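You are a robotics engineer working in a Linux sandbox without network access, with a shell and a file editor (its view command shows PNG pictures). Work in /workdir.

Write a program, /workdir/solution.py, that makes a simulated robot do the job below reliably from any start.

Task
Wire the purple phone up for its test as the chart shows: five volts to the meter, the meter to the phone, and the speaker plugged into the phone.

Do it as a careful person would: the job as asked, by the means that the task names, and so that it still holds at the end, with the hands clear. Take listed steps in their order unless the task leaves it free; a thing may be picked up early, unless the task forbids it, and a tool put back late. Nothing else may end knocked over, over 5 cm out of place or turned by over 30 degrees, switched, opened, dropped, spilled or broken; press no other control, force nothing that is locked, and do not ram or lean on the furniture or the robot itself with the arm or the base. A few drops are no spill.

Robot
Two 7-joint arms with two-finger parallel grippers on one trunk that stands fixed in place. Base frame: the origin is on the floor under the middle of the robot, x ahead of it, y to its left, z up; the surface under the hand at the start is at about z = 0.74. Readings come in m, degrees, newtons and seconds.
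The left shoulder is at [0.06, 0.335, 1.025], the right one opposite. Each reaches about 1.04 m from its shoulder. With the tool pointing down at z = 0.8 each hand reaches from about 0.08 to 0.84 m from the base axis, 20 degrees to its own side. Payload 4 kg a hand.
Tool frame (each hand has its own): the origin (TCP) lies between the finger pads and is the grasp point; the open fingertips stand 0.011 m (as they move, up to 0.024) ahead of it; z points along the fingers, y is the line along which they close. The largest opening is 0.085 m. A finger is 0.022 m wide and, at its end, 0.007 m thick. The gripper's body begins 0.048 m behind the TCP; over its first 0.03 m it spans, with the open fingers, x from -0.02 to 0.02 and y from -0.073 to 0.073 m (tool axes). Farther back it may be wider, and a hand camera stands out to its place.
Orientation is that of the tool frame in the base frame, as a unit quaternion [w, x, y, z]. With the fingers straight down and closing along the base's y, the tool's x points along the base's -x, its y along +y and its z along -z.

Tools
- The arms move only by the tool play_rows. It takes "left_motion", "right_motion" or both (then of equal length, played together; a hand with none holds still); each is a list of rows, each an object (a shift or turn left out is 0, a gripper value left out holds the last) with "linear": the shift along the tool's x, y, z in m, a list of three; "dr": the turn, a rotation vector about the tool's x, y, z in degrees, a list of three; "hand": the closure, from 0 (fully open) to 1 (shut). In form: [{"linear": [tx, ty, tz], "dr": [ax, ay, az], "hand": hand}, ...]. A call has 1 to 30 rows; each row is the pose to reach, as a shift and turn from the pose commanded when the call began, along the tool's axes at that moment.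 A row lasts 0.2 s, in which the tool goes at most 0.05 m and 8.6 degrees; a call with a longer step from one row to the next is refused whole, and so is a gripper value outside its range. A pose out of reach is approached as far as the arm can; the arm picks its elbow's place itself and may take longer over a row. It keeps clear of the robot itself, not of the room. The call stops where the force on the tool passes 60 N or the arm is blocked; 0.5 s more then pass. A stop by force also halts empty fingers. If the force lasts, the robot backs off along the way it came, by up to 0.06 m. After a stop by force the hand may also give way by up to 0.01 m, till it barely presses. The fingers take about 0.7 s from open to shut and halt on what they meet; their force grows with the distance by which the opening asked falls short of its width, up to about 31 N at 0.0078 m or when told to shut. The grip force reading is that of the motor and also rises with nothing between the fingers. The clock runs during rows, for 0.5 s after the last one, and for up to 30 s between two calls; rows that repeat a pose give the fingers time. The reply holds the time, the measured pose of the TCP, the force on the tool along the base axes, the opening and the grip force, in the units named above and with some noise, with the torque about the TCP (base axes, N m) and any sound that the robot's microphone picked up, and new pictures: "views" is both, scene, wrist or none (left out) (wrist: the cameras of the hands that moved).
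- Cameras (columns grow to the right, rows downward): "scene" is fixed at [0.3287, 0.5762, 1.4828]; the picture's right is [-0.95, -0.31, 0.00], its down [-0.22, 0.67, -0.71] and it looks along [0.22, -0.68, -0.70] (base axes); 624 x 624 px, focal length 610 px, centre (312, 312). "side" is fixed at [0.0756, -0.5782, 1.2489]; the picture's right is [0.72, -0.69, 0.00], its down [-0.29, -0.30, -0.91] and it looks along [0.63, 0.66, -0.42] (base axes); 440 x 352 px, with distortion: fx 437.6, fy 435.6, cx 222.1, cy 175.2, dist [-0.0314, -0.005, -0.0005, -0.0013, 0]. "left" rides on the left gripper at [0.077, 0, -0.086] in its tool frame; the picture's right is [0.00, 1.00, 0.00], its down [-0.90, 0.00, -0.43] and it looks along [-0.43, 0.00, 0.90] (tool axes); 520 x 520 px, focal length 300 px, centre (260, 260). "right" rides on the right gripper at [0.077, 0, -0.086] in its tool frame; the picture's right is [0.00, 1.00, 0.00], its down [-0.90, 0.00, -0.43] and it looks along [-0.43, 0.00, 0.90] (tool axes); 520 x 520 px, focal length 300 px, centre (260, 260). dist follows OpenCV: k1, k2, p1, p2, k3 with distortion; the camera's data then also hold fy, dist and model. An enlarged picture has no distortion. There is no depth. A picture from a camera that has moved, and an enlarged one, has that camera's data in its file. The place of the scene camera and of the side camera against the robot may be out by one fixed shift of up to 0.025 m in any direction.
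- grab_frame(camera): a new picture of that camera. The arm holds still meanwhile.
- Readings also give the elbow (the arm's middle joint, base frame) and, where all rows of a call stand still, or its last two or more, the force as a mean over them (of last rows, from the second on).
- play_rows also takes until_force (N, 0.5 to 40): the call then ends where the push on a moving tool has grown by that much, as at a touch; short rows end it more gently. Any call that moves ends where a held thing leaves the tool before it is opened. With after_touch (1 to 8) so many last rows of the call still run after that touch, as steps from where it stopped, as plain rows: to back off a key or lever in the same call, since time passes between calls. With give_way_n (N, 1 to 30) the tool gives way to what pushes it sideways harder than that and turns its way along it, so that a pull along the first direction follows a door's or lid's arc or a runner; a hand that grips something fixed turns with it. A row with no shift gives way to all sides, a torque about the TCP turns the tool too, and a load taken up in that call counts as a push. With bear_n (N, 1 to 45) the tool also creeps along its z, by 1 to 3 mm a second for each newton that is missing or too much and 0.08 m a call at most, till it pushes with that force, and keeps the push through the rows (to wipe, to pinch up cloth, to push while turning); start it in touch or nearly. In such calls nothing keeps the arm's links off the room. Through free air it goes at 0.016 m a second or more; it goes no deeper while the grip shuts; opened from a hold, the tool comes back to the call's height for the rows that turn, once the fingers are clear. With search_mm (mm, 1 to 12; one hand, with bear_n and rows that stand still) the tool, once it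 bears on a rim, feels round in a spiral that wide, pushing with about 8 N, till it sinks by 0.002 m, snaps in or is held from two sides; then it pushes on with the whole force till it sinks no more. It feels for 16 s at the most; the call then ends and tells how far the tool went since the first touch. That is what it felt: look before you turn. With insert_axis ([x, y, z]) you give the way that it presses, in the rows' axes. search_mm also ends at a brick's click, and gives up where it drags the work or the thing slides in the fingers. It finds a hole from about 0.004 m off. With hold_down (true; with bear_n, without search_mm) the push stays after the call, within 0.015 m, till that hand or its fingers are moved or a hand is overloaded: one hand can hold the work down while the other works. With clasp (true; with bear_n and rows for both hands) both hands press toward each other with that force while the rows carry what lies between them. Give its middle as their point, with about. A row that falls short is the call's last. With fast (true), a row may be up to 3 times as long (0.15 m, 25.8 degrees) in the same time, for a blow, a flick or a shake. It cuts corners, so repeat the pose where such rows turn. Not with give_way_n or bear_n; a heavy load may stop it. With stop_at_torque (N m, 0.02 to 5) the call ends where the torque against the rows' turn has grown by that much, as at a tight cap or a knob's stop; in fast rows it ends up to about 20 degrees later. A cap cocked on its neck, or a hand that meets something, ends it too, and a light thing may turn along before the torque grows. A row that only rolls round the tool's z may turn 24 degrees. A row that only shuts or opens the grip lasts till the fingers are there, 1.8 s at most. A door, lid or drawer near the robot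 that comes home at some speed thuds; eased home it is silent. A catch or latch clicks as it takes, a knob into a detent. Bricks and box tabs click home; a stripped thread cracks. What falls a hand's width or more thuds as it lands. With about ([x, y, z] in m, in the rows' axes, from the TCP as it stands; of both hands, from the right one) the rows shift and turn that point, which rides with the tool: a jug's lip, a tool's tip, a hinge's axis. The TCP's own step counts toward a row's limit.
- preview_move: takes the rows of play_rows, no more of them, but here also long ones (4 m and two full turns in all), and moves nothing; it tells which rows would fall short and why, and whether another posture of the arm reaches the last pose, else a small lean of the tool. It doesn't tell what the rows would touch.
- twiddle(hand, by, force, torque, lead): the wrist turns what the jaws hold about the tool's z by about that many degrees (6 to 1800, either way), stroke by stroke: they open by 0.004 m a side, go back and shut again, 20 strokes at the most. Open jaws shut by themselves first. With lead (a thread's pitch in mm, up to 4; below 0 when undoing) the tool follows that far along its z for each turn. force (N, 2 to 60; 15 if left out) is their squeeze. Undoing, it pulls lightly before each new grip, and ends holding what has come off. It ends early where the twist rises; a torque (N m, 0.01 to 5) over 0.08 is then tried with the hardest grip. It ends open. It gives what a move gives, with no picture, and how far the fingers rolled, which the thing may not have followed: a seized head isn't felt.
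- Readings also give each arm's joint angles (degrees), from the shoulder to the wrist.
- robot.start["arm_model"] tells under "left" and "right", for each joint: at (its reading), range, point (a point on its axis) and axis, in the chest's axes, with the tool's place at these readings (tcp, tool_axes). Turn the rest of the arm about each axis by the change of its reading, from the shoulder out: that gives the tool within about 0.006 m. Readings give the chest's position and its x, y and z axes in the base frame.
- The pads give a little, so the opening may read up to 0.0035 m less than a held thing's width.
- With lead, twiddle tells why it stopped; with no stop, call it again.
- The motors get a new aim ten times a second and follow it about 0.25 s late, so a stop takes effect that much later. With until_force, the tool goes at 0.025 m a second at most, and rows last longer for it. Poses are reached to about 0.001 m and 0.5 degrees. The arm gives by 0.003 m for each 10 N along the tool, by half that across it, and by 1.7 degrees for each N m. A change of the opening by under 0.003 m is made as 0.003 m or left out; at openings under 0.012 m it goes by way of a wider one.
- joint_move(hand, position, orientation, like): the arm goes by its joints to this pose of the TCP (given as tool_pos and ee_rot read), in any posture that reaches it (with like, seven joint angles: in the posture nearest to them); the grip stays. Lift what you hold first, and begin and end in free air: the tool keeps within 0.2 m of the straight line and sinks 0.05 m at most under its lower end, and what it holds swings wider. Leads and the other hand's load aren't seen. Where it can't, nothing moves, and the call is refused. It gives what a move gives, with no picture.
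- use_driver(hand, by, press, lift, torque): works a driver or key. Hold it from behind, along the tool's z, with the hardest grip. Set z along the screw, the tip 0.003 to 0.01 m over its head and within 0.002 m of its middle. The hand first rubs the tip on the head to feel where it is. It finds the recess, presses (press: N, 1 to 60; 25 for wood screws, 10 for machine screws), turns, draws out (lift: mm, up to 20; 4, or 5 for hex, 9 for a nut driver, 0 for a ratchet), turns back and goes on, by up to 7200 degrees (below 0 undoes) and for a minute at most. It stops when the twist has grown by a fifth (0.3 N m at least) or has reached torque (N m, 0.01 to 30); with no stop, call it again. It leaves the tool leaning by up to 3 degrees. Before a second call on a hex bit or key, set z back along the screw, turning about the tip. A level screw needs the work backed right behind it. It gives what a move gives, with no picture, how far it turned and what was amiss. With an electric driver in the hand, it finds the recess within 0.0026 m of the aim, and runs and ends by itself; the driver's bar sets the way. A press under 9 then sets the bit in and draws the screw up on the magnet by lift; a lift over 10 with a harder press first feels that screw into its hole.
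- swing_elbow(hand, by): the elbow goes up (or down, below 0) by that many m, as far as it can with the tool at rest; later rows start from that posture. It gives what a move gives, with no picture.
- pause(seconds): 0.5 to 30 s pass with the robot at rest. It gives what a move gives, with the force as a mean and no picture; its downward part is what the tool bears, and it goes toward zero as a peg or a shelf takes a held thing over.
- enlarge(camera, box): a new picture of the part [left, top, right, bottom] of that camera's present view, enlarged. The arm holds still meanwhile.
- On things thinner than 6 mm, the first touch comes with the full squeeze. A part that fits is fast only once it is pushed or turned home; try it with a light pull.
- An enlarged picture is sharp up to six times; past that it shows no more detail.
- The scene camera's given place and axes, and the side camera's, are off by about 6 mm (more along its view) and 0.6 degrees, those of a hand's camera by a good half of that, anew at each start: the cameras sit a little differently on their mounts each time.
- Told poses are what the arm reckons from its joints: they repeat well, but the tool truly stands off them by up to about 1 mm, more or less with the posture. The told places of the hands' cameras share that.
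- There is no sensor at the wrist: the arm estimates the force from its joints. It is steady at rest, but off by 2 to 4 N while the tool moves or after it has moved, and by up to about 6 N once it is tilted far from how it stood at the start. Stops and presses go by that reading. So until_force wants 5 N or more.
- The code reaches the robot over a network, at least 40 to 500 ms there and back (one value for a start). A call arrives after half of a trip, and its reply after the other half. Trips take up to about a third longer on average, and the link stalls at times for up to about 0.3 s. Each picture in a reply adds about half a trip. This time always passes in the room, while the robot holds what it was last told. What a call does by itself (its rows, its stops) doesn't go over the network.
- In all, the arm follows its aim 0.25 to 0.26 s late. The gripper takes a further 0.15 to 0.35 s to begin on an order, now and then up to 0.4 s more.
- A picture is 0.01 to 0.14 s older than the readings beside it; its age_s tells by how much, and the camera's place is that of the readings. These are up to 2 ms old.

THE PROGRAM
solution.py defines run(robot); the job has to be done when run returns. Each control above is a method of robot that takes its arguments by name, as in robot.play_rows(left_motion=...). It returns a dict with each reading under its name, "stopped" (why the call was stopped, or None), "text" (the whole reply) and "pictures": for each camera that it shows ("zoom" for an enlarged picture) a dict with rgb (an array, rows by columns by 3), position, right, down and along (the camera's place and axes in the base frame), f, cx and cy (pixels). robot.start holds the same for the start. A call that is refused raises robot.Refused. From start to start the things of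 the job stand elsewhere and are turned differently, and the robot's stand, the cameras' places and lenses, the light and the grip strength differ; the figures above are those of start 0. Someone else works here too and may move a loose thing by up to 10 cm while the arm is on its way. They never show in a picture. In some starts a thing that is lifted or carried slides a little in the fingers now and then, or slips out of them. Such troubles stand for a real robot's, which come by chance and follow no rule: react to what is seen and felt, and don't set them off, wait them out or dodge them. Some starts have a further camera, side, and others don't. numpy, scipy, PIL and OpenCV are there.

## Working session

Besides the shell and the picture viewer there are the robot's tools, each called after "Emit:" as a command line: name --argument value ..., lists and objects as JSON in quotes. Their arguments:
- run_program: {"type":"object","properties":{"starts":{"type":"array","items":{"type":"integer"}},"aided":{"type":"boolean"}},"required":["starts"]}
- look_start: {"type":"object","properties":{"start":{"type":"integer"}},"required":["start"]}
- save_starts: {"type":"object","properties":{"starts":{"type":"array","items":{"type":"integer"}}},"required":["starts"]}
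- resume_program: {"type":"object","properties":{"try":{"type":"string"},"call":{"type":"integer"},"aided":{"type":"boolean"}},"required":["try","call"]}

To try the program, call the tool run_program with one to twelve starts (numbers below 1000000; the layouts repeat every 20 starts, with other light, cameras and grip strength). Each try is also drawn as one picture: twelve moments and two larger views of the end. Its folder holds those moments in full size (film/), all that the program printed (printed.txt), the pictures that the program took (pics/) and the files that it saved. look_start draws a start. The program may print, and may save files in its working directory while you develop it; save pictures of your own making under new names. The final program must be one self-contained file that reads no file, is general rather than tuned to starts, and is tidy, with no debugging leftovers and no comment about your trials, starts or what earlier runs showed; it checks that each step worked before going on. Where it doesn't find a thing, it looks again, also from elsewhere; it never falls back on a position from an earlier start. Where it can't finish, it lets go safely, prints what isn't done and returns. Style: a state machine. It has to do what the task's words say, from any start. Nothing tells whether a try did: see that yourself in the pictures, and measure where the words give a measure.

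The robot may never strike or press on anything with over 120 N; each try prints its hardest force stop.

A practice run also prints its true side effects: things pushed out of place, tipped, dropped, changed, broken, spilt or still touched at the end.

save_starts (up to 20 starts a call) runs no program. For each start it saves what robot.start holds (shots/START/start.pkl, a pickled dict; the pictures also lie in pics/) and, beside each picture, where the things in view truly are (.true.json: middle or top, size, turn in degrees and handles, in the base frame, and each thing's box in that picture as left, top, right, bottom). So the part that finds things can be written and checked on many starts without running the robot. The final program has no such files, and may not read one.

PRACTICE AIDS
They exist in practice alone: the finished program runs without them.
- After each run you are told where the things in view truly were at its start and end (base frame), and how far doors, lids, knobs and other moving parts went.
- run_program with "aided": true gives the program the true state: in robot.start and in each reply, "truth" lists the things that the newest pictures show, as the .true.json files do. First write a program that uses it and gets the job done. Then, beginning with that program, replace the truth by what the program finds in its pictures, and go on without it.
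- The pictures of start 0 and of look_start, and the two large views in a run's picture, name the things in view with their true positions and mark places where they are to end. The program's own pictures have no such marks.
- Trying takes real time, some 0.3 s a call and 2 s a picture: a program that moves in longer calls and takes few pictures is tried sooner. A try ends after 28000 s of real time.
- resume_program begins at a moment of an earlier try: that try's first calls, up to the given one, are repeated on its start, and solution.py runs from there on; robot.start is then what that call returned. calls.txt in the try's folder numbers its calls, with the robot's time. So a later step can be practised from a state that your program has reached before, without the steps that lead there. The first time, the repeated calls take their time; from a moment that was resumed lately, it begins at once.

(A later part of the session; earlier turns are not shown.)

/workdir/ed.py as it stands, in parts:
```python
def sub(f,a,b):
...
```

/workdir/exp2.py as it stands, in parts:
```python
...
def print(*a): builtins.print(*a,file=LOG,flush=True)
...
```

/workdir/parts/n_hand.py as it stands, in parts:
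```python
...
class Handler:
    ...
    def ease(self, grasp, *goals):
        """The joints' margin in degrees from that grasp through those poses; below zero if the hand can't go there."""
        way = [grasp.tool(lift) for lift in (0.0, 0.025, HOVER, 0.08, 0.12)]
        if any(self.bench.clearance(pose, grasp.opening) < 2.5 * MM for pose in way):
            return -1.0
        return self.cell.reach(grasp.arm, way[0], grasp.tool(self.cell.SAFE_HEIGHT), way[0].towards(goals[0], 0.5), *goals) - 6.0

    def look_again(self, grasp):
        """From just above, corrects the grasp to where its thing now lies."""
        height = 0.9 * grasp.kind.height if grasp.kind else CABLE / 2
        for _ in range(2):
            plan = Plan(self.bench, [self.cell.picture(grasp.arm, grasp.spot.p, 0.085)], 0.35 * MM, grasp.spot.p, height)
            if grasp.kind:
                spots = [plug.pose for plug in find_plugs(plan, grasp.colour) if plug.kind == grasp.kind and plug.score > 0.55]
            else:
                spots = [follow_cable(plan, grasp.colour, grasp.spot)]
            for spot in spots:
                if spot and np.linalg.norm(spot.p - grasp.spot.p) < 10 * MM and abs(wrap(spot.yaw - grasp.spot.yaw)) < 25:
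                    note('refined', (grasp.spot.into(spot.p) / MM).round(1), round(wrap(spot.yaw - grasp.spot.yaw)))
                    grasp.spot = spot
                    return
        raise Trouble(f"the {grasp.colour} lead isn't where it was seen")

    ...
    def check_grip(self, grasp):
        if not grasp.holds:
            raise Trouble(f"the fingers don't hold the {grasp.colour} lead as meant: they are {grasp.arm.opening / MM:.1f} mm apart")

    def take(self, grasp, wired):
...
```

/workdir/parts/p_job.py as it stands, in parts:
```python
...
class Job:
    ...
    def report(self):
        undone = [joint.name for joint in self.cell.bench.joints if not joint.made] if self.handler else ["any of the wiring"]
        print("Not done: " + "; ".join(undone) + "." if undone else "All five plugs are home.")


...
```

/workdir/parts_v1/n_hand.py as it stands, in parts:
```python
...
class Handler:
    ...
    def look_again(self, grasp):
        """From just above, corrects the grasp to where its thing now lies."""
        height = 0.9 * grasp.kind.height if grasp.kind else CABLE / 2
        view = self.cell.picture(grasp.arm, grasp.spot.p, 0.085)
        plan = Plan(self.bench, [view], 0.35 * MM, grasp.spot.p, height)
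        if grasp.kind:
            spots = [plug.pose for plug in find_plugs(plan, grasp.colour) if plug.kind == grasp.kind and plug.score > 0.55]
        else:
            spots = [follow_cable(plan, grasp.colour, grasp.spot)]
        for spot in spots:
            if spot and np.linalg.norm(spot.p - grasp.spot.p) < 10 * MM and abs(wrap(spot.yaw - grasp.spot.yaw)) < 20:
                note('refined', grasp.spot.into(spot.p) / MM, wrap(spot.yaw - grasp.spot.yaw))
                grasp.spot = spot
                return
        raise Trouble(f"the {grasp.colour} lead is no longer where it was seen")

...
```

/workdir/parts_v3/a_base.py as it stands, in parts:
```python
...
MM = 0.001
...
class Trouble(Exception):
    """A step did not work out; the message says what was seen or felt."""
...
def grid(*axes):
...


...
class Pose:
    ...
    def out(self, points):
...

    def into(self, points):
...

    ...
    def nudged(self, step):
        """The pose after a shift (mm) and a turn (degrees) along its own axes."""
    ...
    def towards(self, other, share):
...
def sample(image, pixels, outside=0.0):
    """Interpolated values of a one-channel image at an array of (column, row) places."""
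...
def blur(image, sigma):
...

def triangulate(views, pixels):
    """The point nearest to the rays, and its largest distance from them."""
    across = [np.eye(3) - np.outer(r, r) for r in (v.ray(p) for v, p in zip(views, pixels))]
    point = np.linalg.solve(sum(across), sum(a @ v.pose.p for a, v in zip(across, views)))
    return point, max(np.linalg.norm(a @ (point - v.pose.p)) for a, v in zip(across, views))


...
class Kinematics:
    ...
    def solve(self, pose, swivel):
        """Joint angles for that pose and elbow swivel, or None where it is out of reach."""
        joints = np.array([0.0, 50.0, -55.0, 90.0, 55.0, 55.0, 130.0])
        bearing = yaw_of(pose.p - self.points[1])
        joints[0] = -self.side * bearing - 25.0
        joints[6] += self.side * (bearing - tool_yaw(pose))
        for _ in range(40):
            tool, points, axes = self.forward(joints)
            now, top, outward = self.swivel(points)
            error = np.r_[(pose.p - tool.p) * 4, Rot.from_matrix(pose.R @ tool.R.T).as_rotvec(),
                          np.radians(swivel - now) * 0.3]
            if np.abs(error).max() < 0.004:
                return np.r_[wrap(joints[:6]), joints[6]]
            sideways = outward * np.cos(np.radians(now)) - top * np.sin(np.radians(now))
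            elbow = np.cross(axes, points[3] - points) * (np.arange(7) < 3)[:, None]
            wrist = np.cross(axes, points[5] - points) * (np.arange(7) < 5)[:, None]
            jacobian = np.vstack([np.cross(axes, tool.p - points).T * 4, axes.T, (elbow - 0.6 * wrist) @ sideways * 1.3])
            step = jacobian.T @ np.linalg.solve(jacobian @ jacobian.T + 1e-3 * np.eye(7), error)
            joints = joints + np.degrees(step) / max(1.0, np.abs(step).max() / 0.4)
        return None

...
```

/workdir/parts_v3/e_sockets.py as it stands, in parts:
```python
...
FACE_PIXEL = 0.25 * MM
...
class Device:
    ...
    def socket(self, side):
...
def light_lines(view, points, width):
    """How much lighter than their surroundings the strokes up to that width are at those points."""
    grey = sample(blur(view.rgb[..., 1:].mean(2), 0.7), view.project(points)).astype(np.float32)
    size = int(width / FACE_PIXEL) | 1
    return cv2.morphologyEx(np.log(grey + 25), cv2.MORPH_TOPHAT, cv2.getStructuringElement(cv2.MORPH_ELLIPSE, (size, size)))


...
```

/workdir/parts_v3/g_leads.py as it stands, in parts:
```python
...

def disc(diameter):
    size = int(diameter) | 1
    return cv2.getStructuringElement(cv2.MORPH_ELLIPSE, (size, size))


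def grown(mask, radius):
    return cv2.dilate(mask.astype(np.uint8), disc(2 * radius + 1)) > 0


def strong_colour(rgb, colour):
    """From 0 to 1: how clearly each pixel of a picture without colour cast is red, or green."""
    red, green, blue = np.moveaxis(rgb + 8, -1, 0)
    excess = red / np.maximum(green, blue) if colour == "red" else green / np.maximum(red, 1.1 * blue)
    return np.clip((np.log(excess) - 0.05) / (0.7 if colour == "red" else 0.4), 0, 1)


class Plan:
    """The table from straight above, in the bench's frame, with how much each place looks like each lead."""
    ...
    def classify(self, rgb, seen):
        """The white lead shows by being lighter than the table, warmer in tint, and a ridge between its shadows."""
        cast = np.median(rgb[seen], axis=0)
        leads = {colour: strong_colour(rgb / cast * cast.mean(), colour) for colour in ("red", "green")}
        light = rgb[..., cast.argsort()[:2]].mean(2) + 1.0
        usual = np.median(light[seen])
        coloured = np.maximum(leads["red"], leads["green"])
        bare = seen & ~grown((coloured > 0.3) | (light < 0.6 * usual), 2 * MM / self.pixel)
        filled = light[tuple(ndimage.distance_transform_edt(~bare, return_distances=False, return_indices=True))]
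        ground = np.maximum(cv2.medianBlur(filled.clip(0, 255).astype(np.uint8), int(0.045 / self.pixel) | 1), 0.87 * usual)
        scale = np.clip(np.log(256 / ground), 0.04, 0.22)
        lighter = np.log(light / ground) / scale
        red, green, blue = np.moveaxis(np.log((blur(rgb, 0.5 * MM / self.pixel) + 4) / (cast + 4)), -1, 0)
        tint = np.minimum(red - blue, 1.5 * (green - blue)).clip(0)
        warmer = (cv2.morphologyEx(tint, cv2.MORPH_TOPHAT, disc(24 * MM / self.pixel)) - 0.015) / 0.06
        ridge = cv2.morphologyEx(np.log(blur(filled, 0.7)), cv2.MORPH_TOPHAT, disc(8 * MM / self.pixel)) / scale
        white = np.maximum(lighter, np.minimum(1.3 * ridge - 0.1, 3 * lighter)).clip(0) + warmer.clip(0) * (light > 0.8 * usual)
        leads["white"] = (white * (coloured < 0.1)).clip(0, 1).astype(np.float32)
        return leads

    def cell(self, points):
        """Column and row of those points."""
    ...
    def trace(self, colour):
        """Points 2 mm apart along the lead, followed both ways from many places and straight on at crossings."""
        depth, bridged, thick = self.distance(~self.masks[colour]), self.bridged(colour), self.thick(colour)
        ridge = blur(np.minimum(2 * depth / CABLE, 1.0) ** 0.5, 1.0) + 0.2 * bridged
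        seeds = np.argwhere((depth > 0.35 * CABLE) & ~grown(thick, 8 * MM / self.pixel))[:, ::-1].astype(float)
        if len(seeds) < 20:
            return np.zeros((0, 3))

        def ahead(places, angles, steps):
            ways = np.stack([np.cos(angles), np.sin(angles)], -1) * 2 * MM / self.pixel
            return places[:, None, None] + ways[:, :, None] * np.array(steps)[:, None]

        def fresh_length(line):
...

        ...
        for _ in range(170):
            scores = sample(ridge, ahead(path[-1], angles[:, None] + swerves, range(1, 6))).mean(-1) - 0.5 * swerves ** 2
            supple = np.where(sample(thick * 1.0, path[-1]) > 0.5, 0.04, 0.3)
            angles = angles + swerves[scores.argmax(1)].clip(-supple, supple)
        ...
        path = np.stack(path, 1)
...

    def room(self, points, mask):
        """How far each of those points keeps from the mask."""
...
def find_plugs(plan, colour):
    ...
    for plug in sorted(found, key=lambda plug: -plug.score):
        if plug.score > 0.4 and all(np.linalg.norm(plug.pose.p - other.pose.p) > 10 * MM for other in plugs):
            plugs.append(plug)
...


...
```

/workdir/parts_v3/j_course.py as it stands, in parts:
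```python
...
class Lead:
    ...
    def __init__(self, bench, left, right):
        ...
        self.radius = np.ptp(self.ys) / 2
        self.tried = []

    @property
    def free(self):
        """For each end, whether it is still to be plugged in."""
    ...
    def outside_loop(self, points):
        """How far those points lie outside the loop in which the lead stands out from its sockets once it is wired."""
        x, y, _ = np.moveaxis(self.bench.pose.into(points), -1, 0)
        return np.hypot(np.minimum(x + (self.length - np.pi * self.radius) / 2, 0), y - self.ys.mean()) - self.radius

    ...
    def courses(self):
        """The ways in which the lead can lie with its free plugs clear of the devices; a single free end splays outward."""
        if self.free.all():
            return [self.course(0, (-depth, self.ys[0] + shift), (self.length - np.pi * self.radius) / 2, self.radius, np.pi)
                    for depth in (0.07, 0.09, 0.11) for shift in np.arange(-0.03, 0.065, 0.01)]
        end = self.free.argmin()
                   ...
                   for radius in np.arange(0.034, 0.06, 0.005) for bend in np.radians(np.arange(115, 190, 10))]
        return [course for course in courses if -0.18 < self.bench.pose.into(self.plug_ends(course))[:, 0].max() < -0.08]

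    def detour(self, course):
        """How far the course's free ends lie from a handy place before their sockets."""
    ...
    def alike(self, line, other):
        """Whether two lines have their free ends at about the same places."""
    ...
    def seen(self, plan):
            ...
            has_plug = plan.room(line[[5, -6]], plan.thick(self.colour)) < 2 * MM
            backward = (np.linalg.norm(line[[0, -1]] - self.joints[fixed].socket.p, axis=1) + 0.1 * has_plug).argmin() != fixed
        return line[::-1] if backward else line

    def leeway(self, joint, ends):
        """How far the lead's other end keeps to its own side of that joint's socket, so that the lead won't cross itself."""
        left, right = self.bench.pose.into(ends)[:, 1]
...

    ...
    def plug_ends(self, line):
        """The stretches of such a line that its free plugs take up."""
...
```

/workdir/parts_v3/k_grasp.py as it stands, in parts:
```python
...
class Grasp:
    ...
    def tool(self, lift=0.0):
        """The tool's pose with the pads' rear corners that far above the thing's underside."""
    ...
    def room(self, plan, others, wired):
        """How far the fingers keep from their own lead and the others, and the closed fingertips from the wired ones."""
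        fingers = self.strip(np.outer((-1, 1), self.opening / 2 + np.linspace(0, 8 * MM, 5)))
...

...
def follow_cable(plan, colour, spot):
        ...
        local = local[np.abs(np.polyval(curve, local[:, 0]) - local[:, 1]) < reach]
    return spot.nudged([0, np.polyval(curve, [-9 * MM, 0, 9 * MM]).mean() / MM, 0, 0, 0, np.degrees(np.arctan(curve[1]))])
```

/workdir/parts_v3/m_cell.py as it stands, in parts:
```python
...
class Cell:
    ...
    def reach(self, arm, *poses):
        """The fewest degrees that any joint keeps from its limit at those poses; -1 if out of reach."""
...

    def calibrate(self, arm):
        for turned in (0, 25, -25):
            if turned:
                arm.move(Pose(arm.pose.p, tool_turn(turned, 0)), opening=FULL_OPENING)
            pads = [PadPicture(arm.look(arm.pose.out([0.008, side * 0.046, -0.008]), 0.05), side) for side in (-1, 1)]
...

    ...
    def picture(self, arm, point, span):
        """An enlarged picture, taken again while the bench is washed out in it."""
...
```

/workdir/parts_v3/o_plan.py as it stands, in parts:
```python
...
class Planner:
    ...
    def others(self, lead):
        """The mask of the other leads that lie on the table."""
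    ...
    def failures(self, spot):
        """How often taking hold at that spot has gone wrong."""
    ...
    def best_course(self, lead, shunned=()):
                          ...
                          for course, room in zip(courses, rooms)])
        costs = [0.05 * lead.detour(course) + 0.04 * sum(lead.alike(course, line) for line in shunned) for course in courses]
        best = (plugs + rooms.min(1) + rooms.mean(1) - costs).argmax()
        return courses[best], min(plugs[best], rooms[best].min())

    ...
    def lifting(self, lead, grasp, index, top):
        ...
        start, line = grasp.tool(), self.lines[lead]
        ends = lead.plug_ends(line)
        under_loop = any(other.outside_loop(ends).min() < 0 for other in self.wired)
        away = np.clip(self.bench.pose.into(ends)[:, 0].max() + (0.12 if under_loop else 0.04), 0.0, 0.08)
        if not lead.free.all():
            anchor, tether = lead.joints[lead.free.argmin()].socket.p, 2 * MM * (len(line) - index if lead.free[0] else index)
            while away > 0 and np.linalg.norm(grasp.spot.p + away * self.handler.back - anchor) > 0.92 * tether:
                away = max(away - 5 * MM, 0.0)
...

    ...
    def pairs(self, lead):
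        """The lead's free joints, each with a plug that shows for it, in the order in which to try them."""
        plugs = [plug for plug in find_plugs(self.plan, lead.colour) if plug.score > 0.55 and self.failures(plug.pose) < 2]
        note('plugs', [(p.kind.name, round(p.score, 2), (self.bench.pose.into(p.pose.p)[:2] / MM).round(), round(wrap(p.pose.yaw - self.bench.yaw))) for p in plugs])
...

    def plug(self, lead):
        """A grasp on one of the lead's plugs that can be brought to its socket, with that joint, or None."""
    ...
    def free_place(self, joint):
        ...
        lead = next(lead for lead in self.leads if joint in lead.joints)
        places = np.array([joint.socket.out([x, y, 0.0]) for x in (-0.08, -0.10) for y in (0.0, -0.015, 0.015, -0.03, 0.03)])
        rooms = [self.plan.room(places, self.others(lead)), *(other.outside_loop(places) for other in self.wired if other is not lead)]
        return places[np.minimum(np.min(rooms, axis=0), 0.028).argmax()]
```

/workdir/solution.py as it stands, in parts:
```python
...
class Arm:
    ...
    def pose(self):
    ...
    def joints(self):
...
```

```bash
cd /workdir && python3 - <<'EOF'
from ed import *
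sub('a_base.py','''            jacobian = np.vstack([np.cross(axes, tool.p - points).T * 4, axes.T, (elbow - 0.6 * wrist) @ sideways * 1.3])
''','''            swing = 1.3 * (elbow - 0.6 * wrist) @ sideways
            jacobian = np.vstack([np.cross(axes, tool.p - points).T * 4, axes.T, swing])
''')
sub('e_sockets.py','''    size = int(width / FACE_PIXEL) | 1
    return cv2.morphologyEx(np.log(grey + 25), cv2.MORPH_TOPHAT, cv2.getStructuringElement(cv2.MORPH_ELLIPSE, (size, size)))
''','''    return top_hat(np.log(grey + 25), width / FACE_PIXEL)
''')
sub('g_leads.py','''def disc(diameter):
    size = int(diameter) | 1
    return cv2.getStructuringElement(cv2.MORPH_ELLIPSE, (size, size))


def grown(mask, radius):
    return cv2.dilate(mask.astype(np.uint8), disc(2 * radius + 1)) > 0


''','')
sub('a_base.py','''def triangulate(''','''def disc(diameter):
    size = int(diameter) | 1
    return cv2.getStructuringElement(cv2.MORPH_ELLIPSE, (size, size))


def grown(mask, radius):
    return cv2.dilate(mask.astype(np.uint8), disc(2 * radius + 1)) > 0


def top_hat(image, width):
    """How far the image stands above its surroundings, for features up to that many pixels wide."""
    return cv2.morphologyEx(image, cv2.MORPH_TOPHAT, disc(width))


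def triangulate(''')
sub('g_leads.py','''        ground = np.maximum(cv2.medianBlur(filled.clip(0, 255).astype(np.uint8), int(0.045 / self.pixel) | 1), 0.87 * usual)
''','''        ground = cv2.medianBlur(filled.clip(0, 255).astype(np.uint8), int(0.045 / self.pixel) | 1)
        ground = np.maximum(ground, 0.87 * usual)
''')
sub('g_leads.py','''        warmer = (cv2.morphologyEx(tint, cv2.MORPH_TOPHAT, disc(24 * MM / self.pixel)) - 0.015) / 0.06
        ridge = cv2.morphologyEx(np.log(blur(filled, 0.7)), cv2.MORPH_TOPHAT, disc(8 * MM / self.pixel)) / scale
        white = np.maximum(lighter, np.minimum(1.3 * ridge - 0.1, 3 * lighter)).clip(0) + warmer.clip(0) * (light > 0.8 * usual)
''','''        warmer = ((top_hat(tint, 24 * MM / self.pixel) - 0.015) / 0.06).clip(0) * (light > 0.8 * usual)
        ridge = top_hat(np.log(blur(filled, 0.7)), 8 * MM / self.pixel) / scale
        white = np.maximum(lighter, np.minimum(1.3 * ridge - 0.1, 3 * lighter)).clip(0) + warmer
''')
sub('g_leads.py','''            scores = sample(ridge, ahead(path[-1], angles[:, None] + swerves, range(1, 6))).mean(-1) - 0.5 * swerves ** 2
''','''            probes = ahead(path[-1], angles[:, None] + swerves, range(1, 6))
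            scores = sample(ridge, probes).mean(-1) - 0.5 * swerves ** 2
''')
sub('j_course.py','''        """The ways in which the lead can lie with its free plugs clear of the devices; a single free end splays outward."""
        if self.free.all():
            return [self.course(0, (-depth, self.ys[0] + shift), (self.length - np.pi * self.radius) / 2, self.radius, np.pi)
''','''        """The ways in which the lead can lie with its free plugs clear of the devices."""
        if self.free.all():
            return [self.course(0, (-depth, self.ys[0] + shift), self.leg, self.radius, np.pi)
''')
sub('j_course.py','''        self.tried = []
''','''        self.leg = (self.length - np.pi * self.radius) / 2
        self.tried = []
''')
sub('j_course.py','''np.minimum(x + (self.length - np.pi * self.radius) / 2, 0)''','''np.minimum(x + self.leg, 0)''')
sub('j_course.py','''        return [course for course in courses if -0.18 < self.bench.pose.into(self.plug_ends(course))[:, 0].max() < -0.08]
''','''        return [course for course in courses if 0.08 < self.stand_off(course) < 0.18]

    def stand_off(self, line):
        """How far that line's free plugs keep from the devices' faces."""
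        return -self.bench.pose.into(self.plug_ends(line))[:, 0].max()
''')
sub('o_plan.py','''        ends = lead.plug_ends(line)
        under_loop = any(other.outside_loop(ends).min() < 0 for other in self.wired)
        away = np.clip(self.bench.pose.into(ends)[:, 0].max() + (0.12 if under_loop else 0.04), 0.0, 0.08)
''','''        under_loop = any(other.outside_loop(lead.plug_ends(line)).min() < 0 for other in self.wired)
        away = np.clip((0.12 if under_loop else 0.04) - lead.stand_off(line), 0.0, 0.08)
''')
sub('j_course.py','''            backward = (np.linalg.norm(line[[0, -1]] - self.joints[fixed].socket.p, axis=1) + 0.1 * has_plug).argmin() != fixed
''','''            distances = np.linalg.norm(line[[0, -1]] - self.joints[fixed].socket.p, axis=1)
            backward = (distances + 0.1 * has_plug).argmin() != fixed
''')
sub('j_course.py','''"""How far the lead's other end keeps to its own side of that joint's socket, so that the lead won't cross itself."""''','''"""How far the lead's other end keeps to its own side of that joint's socket; below zero it would cross."""''')
sub('k_grasp.py','''"""How far the fingers keep from their own lead and the others, and the closed fingertips from the wired ones."""''','''"""How far the fingers keep from their own lead and the others, and the shut fingertips from wired ones."""''')
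sub('k_grasp.py','''    return spot.nudged([0, np.polyval(curve, [-9 * MM, 0, 9 * MM]).mean() / MM, 0, 0, 0, np.degrees(np.arctan(curve[1]))])
''','''    aside = np.polyval(curve, [-9 * MM, 0, 9 * MM]).mean()
    return spot.nudged([0, aside / MM, 0, 0, 0, np.degrees(np.arctan(curve[1]))])
''')
sub('n_hand.py','''        return self.cell.reach(grasp.arm, way[0], grasp.tool(self.cell.SAFE_HEIGHT), way[0].towards(goals[0], 0.5), *goals) - 6.0
''','''        above, halfway = grasp.tool(self.cell.SAFE_HEIGHT), way[0].towards(goals[0], 0.5)
        return self.cell.reach(grasp.arm, way[0], above, halfway, *goals) - 6.0
''')
sub('n_hand.py','''            plan = Plan(self.bench, [self.cell.picture(grasp.arm, grasp.spot.p, 0.085)], 0.35 * MM, grasp.spot.p, height)
''','''            view = self.cell.picture(grasp.arm, grasp.spot.p, 0.085)
            plan = Plan(self.bench, [view], 0.35 * MM, grasp.spot.p, height)
''')
sub('n_hand.py','''if plug.kind == grasp.kind and plug.score > 0.55]''','''if plug.kind == grasp.kind]''')
sub('g_leads.py','''if plug.score > 0.4 and all(''','''if plug.score > 0.55 and all(''')
sub('o_plan.py','''if plug.score > 0.55 and self.failures(plug.pose) < 2]''','''if self.failures(plug.pose) < 2]''')
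sub('n_hand.py','''            for spot in spots:
                if spot and np.linalg.norm(''','''            for spot in filter(None, spots):
                if np.linalg.norm(''')
sub('n_hand.py','''            raise Trouble(f"the fingers don't hold the {grasp.colour} lead as meant: they are {grasp.arm.opening / MM:.1f} mm apart")
''','''            apart = grasp.arm.opening / MM
            raise Trouble(f"the fingers don't hold the {grasp.colour} lead as meant: they are {apart:.1f} mm apart")
''')
sub('o_plan.py','''        costs = [0.05 * lead.detour(course) + 0.04 * sum(lead.alike(course, line) for line in shunned) for course in courses]
''','''        costs = [0.05 * lead.detour(course) + 0.04 * sum(lead.alike(course, line) for line in shunned)
                 for course in courses]
''')
sub('o_plan.py','''            anchor, tether = lead.joints[lead.free.argmin()].socket.p, 2 * MM * (len(line) - index if lead.free[0] else index)
''','''            anchor = lead.joints[lead.free.argmin()].socket.p
            tether = 2 * MM * (len(line) - index if lead.free[0] else index)
''')
sub('o_plan.py','''        places = np.array([joint.socket.out([x, y, 0.0]) for x in (-0.08, -0.10) for y in (0.0, -0.015, 0.015, -0.03, 0.03)])
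        rooms = [self.plan.room(places, self.others(lead)), *(other.outside_loop(places) for other in self.wired if other is not lead)]
''','''        places = joint.socket.out(grid([-0.08, -0.10], [0.0, -0.015, 0.015, -0.03, 0.03], [0.0]).reshape(-1, 3))
        rooms = [other.outside_loop(places) for other in self.wired if other is not lead]
        rooms.append(self.plan.room(places, self.others(lead)))
''')
sub('p_job.py','''        undone = [joint.name for joint in self.cell.bench.joints if not joint.made] if self.handler else ["any of the wiring"]
''','''        undone = ["all of the wiring"]
        if self.handler:
            undone = [joint.name for joint in self.cell.bench.joints if not joint.made]
''')
sub('m_cell.py','''    def calibrate(self, arm):
        for turned''','''    def calibrate(self, arm):
        """Finds where the camera sits on the hand; how it is turned is found later, on the first sockets."""
        self.aimed.discard(arm)
        for turned''')
EOF
./fin.sh; awk 'length>120{print NR": "$0}' solution.py; python3 -c "import solution"; sed -n '/^def find_plugs/,/^def front/p' solution.py | tail -14
```

```text
1656 solution.py
            for step in (0.6, 0.3, 0.15, 0.0):
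                scores = plug_contrast(plan, image, kind, places).mean(-1)
                best = places[scores.argmax()]
                places = best + grid(*[np.arange(-3, 4)] * 3).reshape(-1, 3) * [MM, MM, 0.04] * step
            pose = plan.bench.pose @ Pose(np.r_[best[:2], kind.height / 2], turn(np.degrees(best[2])))
            found.append(Plug(kind, pose, scores.max()))
    plugs = []
    for plug in sorted(found, key=lambda plug: -plug.score):
        if plug.score > 0.55 and all(np.linalg.norm(plug.pose.p - other.pose.p) > 10 * MM for other in plugs):
            plugs.append(plug)
    return plugs


def front_offset(view, plug, kind):
```

Emit:
run_program --starts '[100,101,102,103,104,105,106,107,108,109]'

```text
start 100: the program ran to its end; ended at 291 s after 194 calls; force stops 0; side effects: none; picture: runs/023_start100/film.png
truly, at the start (base frame, m): red lead middle [0.48, 0.266, 0.742]; red barrel plug middle [0.572, 0.259, 0.745], turned -128.0 degrees; red barrel plug middle [0.511, 0.179, 0.745], turned -128.0 degrees; white lead middle [0.44, 0.044, 0.742]; wide white plug middle [0.533, 0.02, 0.744], turned -138.0 degrees; narrow white plug middle [0.454, -0.049, 0.744], turned -138.0 degrees; green lead middle [0.447, -0.169, 0.743]; green jack plug middle [0.478, -0.103, 0.745], turned -94.0 degrees; yellow foam pad middle [0.355, -0.336, 0.744], turned -99.0 degrees; silver pressure plate middle [0.518, -0.367, 0.745], turned -101.0 degrees
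truly, at the end (base frame, m): red lead middle [0.541, 0.138, 0.774]; red barrel plug middle [0.626, 0.168, 0.782], turned -101.0 degrees; red barrel plug middle [0.609, 0.078, 0.782], turned -101.0 degrees; white lead middle [0.512, -0.009, 0.771]; wide white plug middle [0.599, 0.03, 0.781], turned -101.0 degrees; narrow white plug middle [0.578, -0.076, 0.782], turned -101.0 degrees; green lead middle [0.489, -0.146, 0.757]; green jack plug middle [0.576, -0.106, 0.782], turned -101.0 degrees; green rubber bed middle [0.338, -0.43, 0.744], turned -103.0 degrees; screen press middle [0.404, -0.564, 0.775], turned -101.0 degrees; yellow foam pad middle [0.355, -0.336, 0.744], turned -99.0 degrees; gold phone body middle [0.5, -0.46, 0.744], turned -100.0 degrees; white touch screen middle [0.45, -0.697, 0.755], turned -102.0 degrees; screen mat middle [0.45, -0.697, 0.747], turned -101.0 degrees; silver pressure plate middle [0.518, -0.367, 0.745], turned -101.0 degrees; blue cross bar middle [0.4, -0.772, 0.745], turned -103.0 degrees
All five plugs are home.

start 101: the program ran to its end; ended at 306 s after 207 calls; force stops 0; side effects: none; picture: runs/023_start101/film.png
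truly, at the start (base frame, m): red lead middle [0.482, 0.136, 0.746]; red barrel plug middle [0.572, 0.147, 0.745], turned -115.0 degrees; red barrel plug middle [0.53, 0.056, 0.745], turned -115.0 degrees; white lead middle [0.378, 0.154, 0.742]; wide white plug middle [0.471, 0.177, 0.744], turned -109.0 degrees; narrow white plug middle [0.434, 0.079, 0.744], turned -109.0 degrees; green lead middle [0.447, -0.164, 0.743]; green jack plug middle [0.499, -0.117, 0.745], turned -94.0 degrees; yellow foam pad middle [0.376, -0.349, 0.744], turned -87.0 degrees; silver pressure plate middle [0.541, -0.347, 0.745], turned -89.0 degrees
truly, at the end (base frame, m): red lead middle [0.463, 0.154, 0.777]; red barrel plug middle [0.54, 0.199, 0.782], turned -90.0 degrees; red barrel plug middle [0.541, 0.107, 0.782], turned -89.0 degrees; white lead middle [0.463, 0.003, 0.774]; wide white plug middle [0.541, 0.059, 0.782], turned -90.0 degrees; narrow white plug middle [0.542, -0.05, 0.782], turned -89.0 degrees; green lead middle [0.469, -0.133, 0.756]; green jack plug middle [0.546, -0.08, 0.782], turned -90.0 degrees; green rubber bed middle [0.377, -0.444, 0.744], turned -91.0 degrees; screen press middle [0.469, -0.563, 0.775], turned -89.0 degrees; yellow foam pad middle [0.376, -0.349, 0.744], turned -87.0 degrees; gold phone body middle [0.542, -0.442, 0.744], turned -88.0 degrees; silver pressure plate middle [0.541, -0.347, 0.745], turned -89.0 degrees; white touch screen middle [0.54, -0.684, 0.755], turned -90.0 degrees; screen mat middle [0.54, -0.684, 0.747], turned -89.0 degrees; blue cross bar middle [0.507, -0.768, 0.745], turned -91.0 degrees
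All five plugs are home.

start 102: the program ran to its end; ended at 306 s after 211 calls; force stops 0; side effects: none; picture: runs/023_start102/film.png
truly, at the start (base frame, m): red lead middle [0.476, 0.094, 0.742]; red barrel plug middle [0.568, 0.098, 0.745], turned -122.0 degrees; red barrel plug middle [0.517, 0.011, 0.745], turned -118.0 degrees; white lead middle [0.482, 0.084, 0.744]; wide white plug middle [0.525, 0.181, 0.745], turned -54.0 degrees; narrow white plug middle [0.579, 0.049, 0.744], turned -75.0 degrees; green lead middle [0.551, -0.156, 0.743]; green jack plug middle [0.605, -0.096, 0.745], turned -97.0 degrees; yellow foam pad middle [0.465, -0.352, 0.744], turned -91.0 degrees
truly, at the end (base frame, m): red lead middle [0.586, 0.142, 0.774]; red barrel plug middle [0.667, 0.184, 0.782], turned -93.0 degrees; red barrel plug middle [0.661, 0.092, 0.782], turned -93.0 degrees; white lead middle [0.578, -0.006, 0.768]; wide white plug middle [0.658, 0.044, 0.781], turned -94.0 degrees; narrow white plug middle [0.651, -0.065, 0.782], turned -93.0 degrees; green lead middle [0.573, -0.146, 0.756]; green jack plug middle [0.654, -0.095, 0.782], turned -93.0 degrees; green rubber bed middle [0.46, -0.447, 0.744], turned -95.0 degrees; yellow foam pad middle [0.465, -0.352, 0.744], turned -91.0 degrees; screen press middle [0.543, -0.572, 0.775], turned -93.0 degrees; gold phone body middle [0.625, -0.456, 0.744], turned -92.0 degrees
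All five plugs are home.

start 103: the program ran to its end; ended at 397 s after 220 calls; force stops 0; side effects: none; picture: runs/023_start103/film.png
truly, at the start (base frame, m): red lead middle [0.59, 0.242, 0.742]; red barrel plug middle [0.678, 0.27, 0.745], turned -106.0 degrees; red barrel plug middle [0.652, 0.173, 0.745], turned -106.0 degrees; white lead middle [0.567, 0.074, 0.742]; wide white plug middle [0.663, 0.076, 0.744], turned -122.0 degrees; narrow white plug middle [0.606, -0.012, 0.744], turned -122.0 degrees; green lead middle [0.527, -0.161, 0.743]; green jack plug middle [0.555, -0.095, 0.745], turned -96.0 degrees; yellow foam pad middle [0.442, -0.337, 0.744], turned -97.0 degrees
truly, at the end (base frame, m): red lead middle [0.609, 0.144, 0.771]; red barrel plug middle [0.693, 0.178, 0.781], turned -99.0 degrees; red barrel plug middle [0.679, 0.087, 0.782], turned -98.0 degrees; white lead middle [0.585, -0.003, 0.775]; wide white plug middle [0.672, 0.039, 0.782], turned -99.0 degrees; narrow white plug middle [0.654, -0.068, 0.782], turned -99.0 degrees; green lead middle [0.568, -0.142, 0.757]; green jack plug middle [0.654, -0.098, 0.782], turned -99.0 degrees; green rubber bed middle [0.428, -0.431, 0.744], turned -101.0 degrees; screen press middle [0.499, -0.563, 0.775], turned -99.0 degrees; yellow foam pad middle [0.442, -0.337, 0.744], turned -97.0 degrees; gold phone body middle [0.591, -0.455, 0.744], turned -98.0 degrees; white touch screen middle [0.55, -0.694, 0.755], turned -100.0 degrees; screen mat middle [0.55, -0.694, 0.747], turned -99.0 degrees; silver pressure plate middle [0.605, -0.361, 0.745], turned -99.0 degrees; blue cross bar middle [0.503, -0.771, 0.745], turned -101.0 degrees
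Setback: the narrow plug doesn't sit in the fingers as it was taken.
All five plugs are home.

start 104: the program ran to its end; ended at 260 s after 178 calls; force stops 0; side effects: none; picture: runs/023_start104/film.png
truly, at the start (base frame, m): red lead middle [0.416, 0.161, 0.742]; red barrel plug middle [0.508, 0.162, 0.745], turned -123.0 degrees; red barrel plug middle [0.454, 0.077, 0.745], turned -122.0 degrees; white lead middle [0.495, -0.113, 0.746]; wide white plug middle [0.587, -0.091, 0.744], turned -109.0 degrees; narrow white plug middle [0.552, -0.19, 0.744], turned -109.0 degrees; green lead middle [0.437, -0.223, 0.743]; green jack plug middle [0.467, -0.152, 0.745], turned -101.0 degrees; silver pressure plate middle [0.511, -0.438, 0.745], turned -98.0 degrees; yellow foam pad middle [0.347, -0.413, 0.744], turned -96.0 degrees; gold phone body middle [0.497, -0.532, 0.744], turned -97.0 degrees; green rubber bed middle [0.334, -0.507, 0.744], turned -100.0 degrees; screen press middle [0.405, -0.639, 0.775], turned -98.0 degrees
truly, at the end (base frame, m): red lead middle [0.514, 0.068, 0.772]; red barrel plug middle [0.598, 0.101, 0.782], turned -99.0 degrees; red barrel plug middle [0.584, 0.01, 0.782], turned -98.0 degrees; white lead middle [0.491, -0.078, 0.776]; wide white plug middle [0.577, -0.037, 0.782], turned -99.0 degrees; narrow white plug middle [0.559, -0.145, 0.782], turned -98.0 degrees; green lead middle [0.474, -0.218, 0.756]; green jack plug middle [0.559, -0.175, 0.782], turned -99.0 degrees; green rubber bed middle [0.334, -0.507, 0.744], turned -100.0 degrees; yellow foam pad middle [0.347, -0.413, 0.744], turned -96.0 degrees; screen press middle [0.405, -0.639, 0.775], turned -98.0 degrees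; gold phone body middle [0.497, -0.532, 0.744], turned -97.0 degrees; silver pressure plate middle [0.511, -0.438, 0.745], turned -98.0 degrees; white touch screen middle [0.456, -0.77, 0.755], turned -99.0 degrees; screen mat middle [0.456, -0.77, 0.747], turned -98.0 degrees
All five plugs are home.

start 105: the program ran to its end; ended at 262 s after 186 calls; force stops 0; side effects: none; picture: runs/023_start105/film.png
truly, at the start (base frame, m): red lead middle [0.438, 0.234, 0.742]; red barrel plug middle [0.528, 0.252, 0.745], turned -112.0 degrees; red barrel plug middle [0.492, 0.159, 0.745], turned -111.0 degrees; white lead middle [0.452, 0.04, 0.742]; wide white plug middle [0.519, 0.109, 0.744], turned -77.0 degrees; narrow white plug middle [0.541, 0.006, 0.744], turned -77.0 degrees; green lead middle [0.459, -0.111, 0.743]; green jack plug middle [0.508, -0.048, 0.745], turned -100.0 degrees; yellow foam pad middle [0.366, -0.305, 0.744], turned -95.0 degrees; silver pressure plate middle [0.53, -0.324, 0.745], turned -97.0 degrees; green rubber bed middle [0.355, -0.4, 0.744], turned -99.0 degrees; gold phone body middle [0.518, -0.419, 0.744], turned -96.0 degrees
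truly, at the end (base frame, m): red lead middle [0.517, 0.181, 0.773]; red barrel plug middle [0.6, 0.217, 0.782], turned -96.0 degrees; red barrel plug middle [0.589, 0.126, 0.782], turned -97.0 degrees; white lead middle [0.499, 0.033, 0.768]; wide white plug middle [0.583, 0.078, 0.781], turned -97.0 degrees; narrow white plug middle [0.569, -0.03, 0.78], turned -97.0 degrees; green lead middle [0.486, -0.106, 0.757]; green jack plug middle [0.569, -0.06, 0.782], turned -97.0 degrees; screen press middle [0.43, -0.529, 0.775], turned -97.0 degrees; green rubber bed middle [0.355, -0.4, 0.744], turned -99.0 degrees; yellow foam pad middle [0.366, -0.305, 0.744], turned -95.0 degrees; white touch screen middle [0.485, -0.658, 0.755], turned -98.0 degrees; gold phone body middle [0.518, -0.419, 0.744], turned -96.0 degrees; screen mat middle [0.485, -0.658, 0.747], turned -97.0 degrees; blue cross bar middle [0.441, -0.737, 0.745], turned -99.0 degrees; silver pressure plate middle [0.53, -0.324, 0.745], turned -97.0 degrees
All five plugs are home.

start 106: the program ran to its end; ended at 300 s after 213 calls; force stops 0; side effects: none; picture: runs/023_start106/film.png
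truly, at the start (base frame, m): red lead middle [0.442, 0.212, 0.742]; red barrel plug middle [0.511, 0.275, 0.745], turned -81.0 degrees; red barrel plug middle [0.527, 0.176, 0.745], turned -80.0 degrees; white lead middle [0.357, 0.088, 0.742]; wide white plug middle [0.403, 0.171, 0.745], turned -64.0 degrees; narrow white plug middle [0.451, 0.076, 0.744], turned -63.0 degrees; green lead middle [0.479, -0.134, 0.743]; green jack plug middle [0.508, -0.052, 0.745], turned -74.0 degrees
truly, at the end (base frame, m): red lead middle [0.461, 0.168, 0.773]; red barrel plug middle [0.531, 0.224, 0.782], turned -82.0 degrees; red barrel plug middle [0.544, 0.133, 0.782], turned -82.0 degrees; white lead middle [0.48, 0.02, 0.774]; wide white plug middle [0.55, 0.085, 0.782], turned -82.0 degrees; narrow white plug middle [0.564, -0.023, 0.782], turned -82.0 degrees; green lead middle [0.503, -0.117, 0.755]; green jack plug middle [0.572, -0.052, 0.782], turned -82.0 degrees; green rubber bed middle [0.45, -0.434, 0.744], turned -84.0 degrees; yellow foam pad middle [0.437, -0.34, 0.744], turned -80.0 degrees; screen press middle [0.556, -0.541, 0.775], turned -82.0 degrees; gold phone body middle [0.614, -0.411, 0.744], turned -81.0 degrees
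All five plugs are home.

start 107: the program ran to its end; ended at 359 s after 223 calls; force stops 0; side effects: none; picture: runs/023_start107/film.png
truly, at the start (base frame, m): red lead middle [0.444, 0.074, 0.742]; red barrel plug middle [0.467, 0.164, 0.745], turned -47.0 degrees; red barrel plug middle [0.535, 0.09, 0.745], turned -47.0 degrees; white lead middle [0.602, -0.15, 0.742]; wide white plug middle [0.645, -0.065, 0.744], turned -60.0 degrees; narrow white plug middle [0.696, -0.156, 0.744], turned -60.0 degrees; green lead middle [0.571, -0.22, 0.744]; green jack plug middle [0.597, -0.151, 0.745], turned -84.0 degrees; yellow foam pad middle [0.542, -0.423, 0.744], turned -76.0 degrees; silver pressure plate middle [0.704, -0.39, 0.745], turned -78.0 degrees; green rubber bed middle [0.561, -0.516, 0.744], turned -80.0 degrees
truly, at the end (base frame, m): red lead middle [0.534, 0.086, 0.773]; red barrel plug middle [0.601, 0.146, 0.782], turned -78.0 degrees; red barrel plug middle [0.62, 0.056, 0.782], turned -78.0 degrees; white lead middle [0.563, -0.062, 0.772]; wide white plug middle [0.629, 0.009, 0.782], turned -79.0 degrees; narrow white plug middle [0.649, -0.098, 0.782], turned -78.0 degrees; green lead middle [0.594, -0.198, 0.755]; green jack plug middle [0.659, -0.127, 0.782], turned -78.0 degrees; yellow foam pad middle [0.542, -0.423, 0.744], turned -76.0 degrees; green rubber bed middle [0.561, -0.516, 0.744], turned -80.0 degrees
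All five plugs are home.

start 108: the program ran to its end; ended at 264 s after 193 calls; force stops 0; side effects: none; picture: runs/023_start108/film.png
truly, at the start (base frame, m): red lead middle [0.598, 0.2, 0.742]; red barrel plug middle [0.669, 0.26, 0.745], turned -83.0 degrees; red barrel plug middle [0.681, 0.16, 0.745], turned -83.0 degrees; white lead middle [0.537, 0.082, 0.742]; wide white plug middle [0.632, 0.083, 0.744], turned -123.0 degrees; narrow white plug middle [0.574, -0.005, 0.744], turned -123.0 degrees; green lead middle [0.559, -0.153, 0.743]; green jack plug middle [0.617, -0.099, 0.745], turned -106.0 degrees; yellow foam pad middle [0.45, -0.338, 0.744], turned -99.0 degrees; silver pressure plate middle [0.612, -0.369, 0.745], turned -101.0 degrees; green rubber bed middle [0.433, -0.431, 0.744], turned -103.0 degrees
truly, at the end (base frame, m): red lead middle [0.635, 0.136, 0.773]; red barrel plug middle [0.72, 0.167, 0.782], turned -101.0 degrees; red barrel plug middle [0.703, 0.076, 0.782], turned -101.0 degrees; white lead middle [0.606, -0.01, 0.775]; wide white plug middle [0.694, 0.029, 0.782], turned -101.0 degrees; narrow white plug middle [0.673, -0.078, 0.782], turned -101.0 degrees; green lead middle [0.584, -0.148, 0.756]; green jack plug middle [0.671, -0.108, 0.782], turned -101.0 degrees; green rubber bed middle [0.433, -0.431, 0.744], turned -103.0 degrees; screen press middle [0.499, -0.566, 0.775], turned -101.0 degrees; yellow foam pad middle [0.45, -0.338, 0.744], turned -99.0 degrees; gold phone body middle [0.595, -0.462, 0.744], turned -100.0 degrees; white touch screen middle [0.545, -0.699, 0.755], turned -102.0 degrees; screen mat middle [0.545, -0.699, 0.747], turned -101.0 degrees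; silver pressure plate middle [0.612, -0.369, 0.745], turned -101.0 degrees; blue cross bar middle [0.495, -0.774, 0.745], turned -103.0 degrees
All five plugs are home.

start 109: the program ran to its end; ended at 290 s after 194 calls; force stops 0; side effects: none; picture: runs/023_start109/film.png
truly, at the start (base frame, m): red lead middle [0.441, 0.023, 0.742]; red barrel plug middle [0.491, 0.1, 0.745], turned -66.0 degrees; red barrel plug middle [0.532, 0.009, 0.745], turned -66.0 degrees; white lead middle [0.355, 0.013, 0.743]; wide white plug middle [0.445, 0.047, 0.745], turned -102.0 degrees; narrow white plug middle [0.421, -0.055, 0.744], turned -103.0 degrees; green lead middle [0.433, -0.174, 0.743]; green jack plug middle [0.447, -0.104, 0.745], turned -88.0 degrees; yellow foam pad middle [0.382, -0.364, 0.744], turned -86.0 degrees; silver pressure plate middle [0.546, -0.358, 0.745], turned -88.0 degrees; green rubber bed middle [0.385, -0.459, 0.744], turned -90.0 degrees
truly, at the end (base frame, m): red lead middle [0.458, 0.139, 0.774]; red barrel plug middle [0.534, 0.187, 0.782], turned -88.0 degrees; red barrel plug middle [0.537, 0.096, 0.782], turned -88.0 degrees; white lead middle [0.461, -0.01, 0.774]; wide white plug middle [0.539, 0.047, 0.782], turned -88.0 degrees; narrow white plug middle [0.541, -0.061, 0.782], turned -88.0 degrees; green lead middle [0.47, -0.15, 0.757]; green jack plug middle [0.546, -0.091, 0.782], turned -88.0 degrees; green rubber bed middle [0.385, -0.459, 0.744], turned -90.0 degrees; yellow foam pad middle [0.382, -0.364, 0.744], turned -86.0 degrees; screen press middle [0.479, -0.576, 0.775], turned -88.0 degrees; gold phone body middle [0.55, -0.453, 0.744], turned -87.0 degrees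; silver pressure plate middle [0.546, -0.358, 0.745], turned -88.0 degrees; white touch screen middle [0.553, -0.695, 0.755], turned -89.0 degrees; screen mat middle [0.553, -0.695, 0.747], turned -88.0 degrees
All five plugs are home.
```

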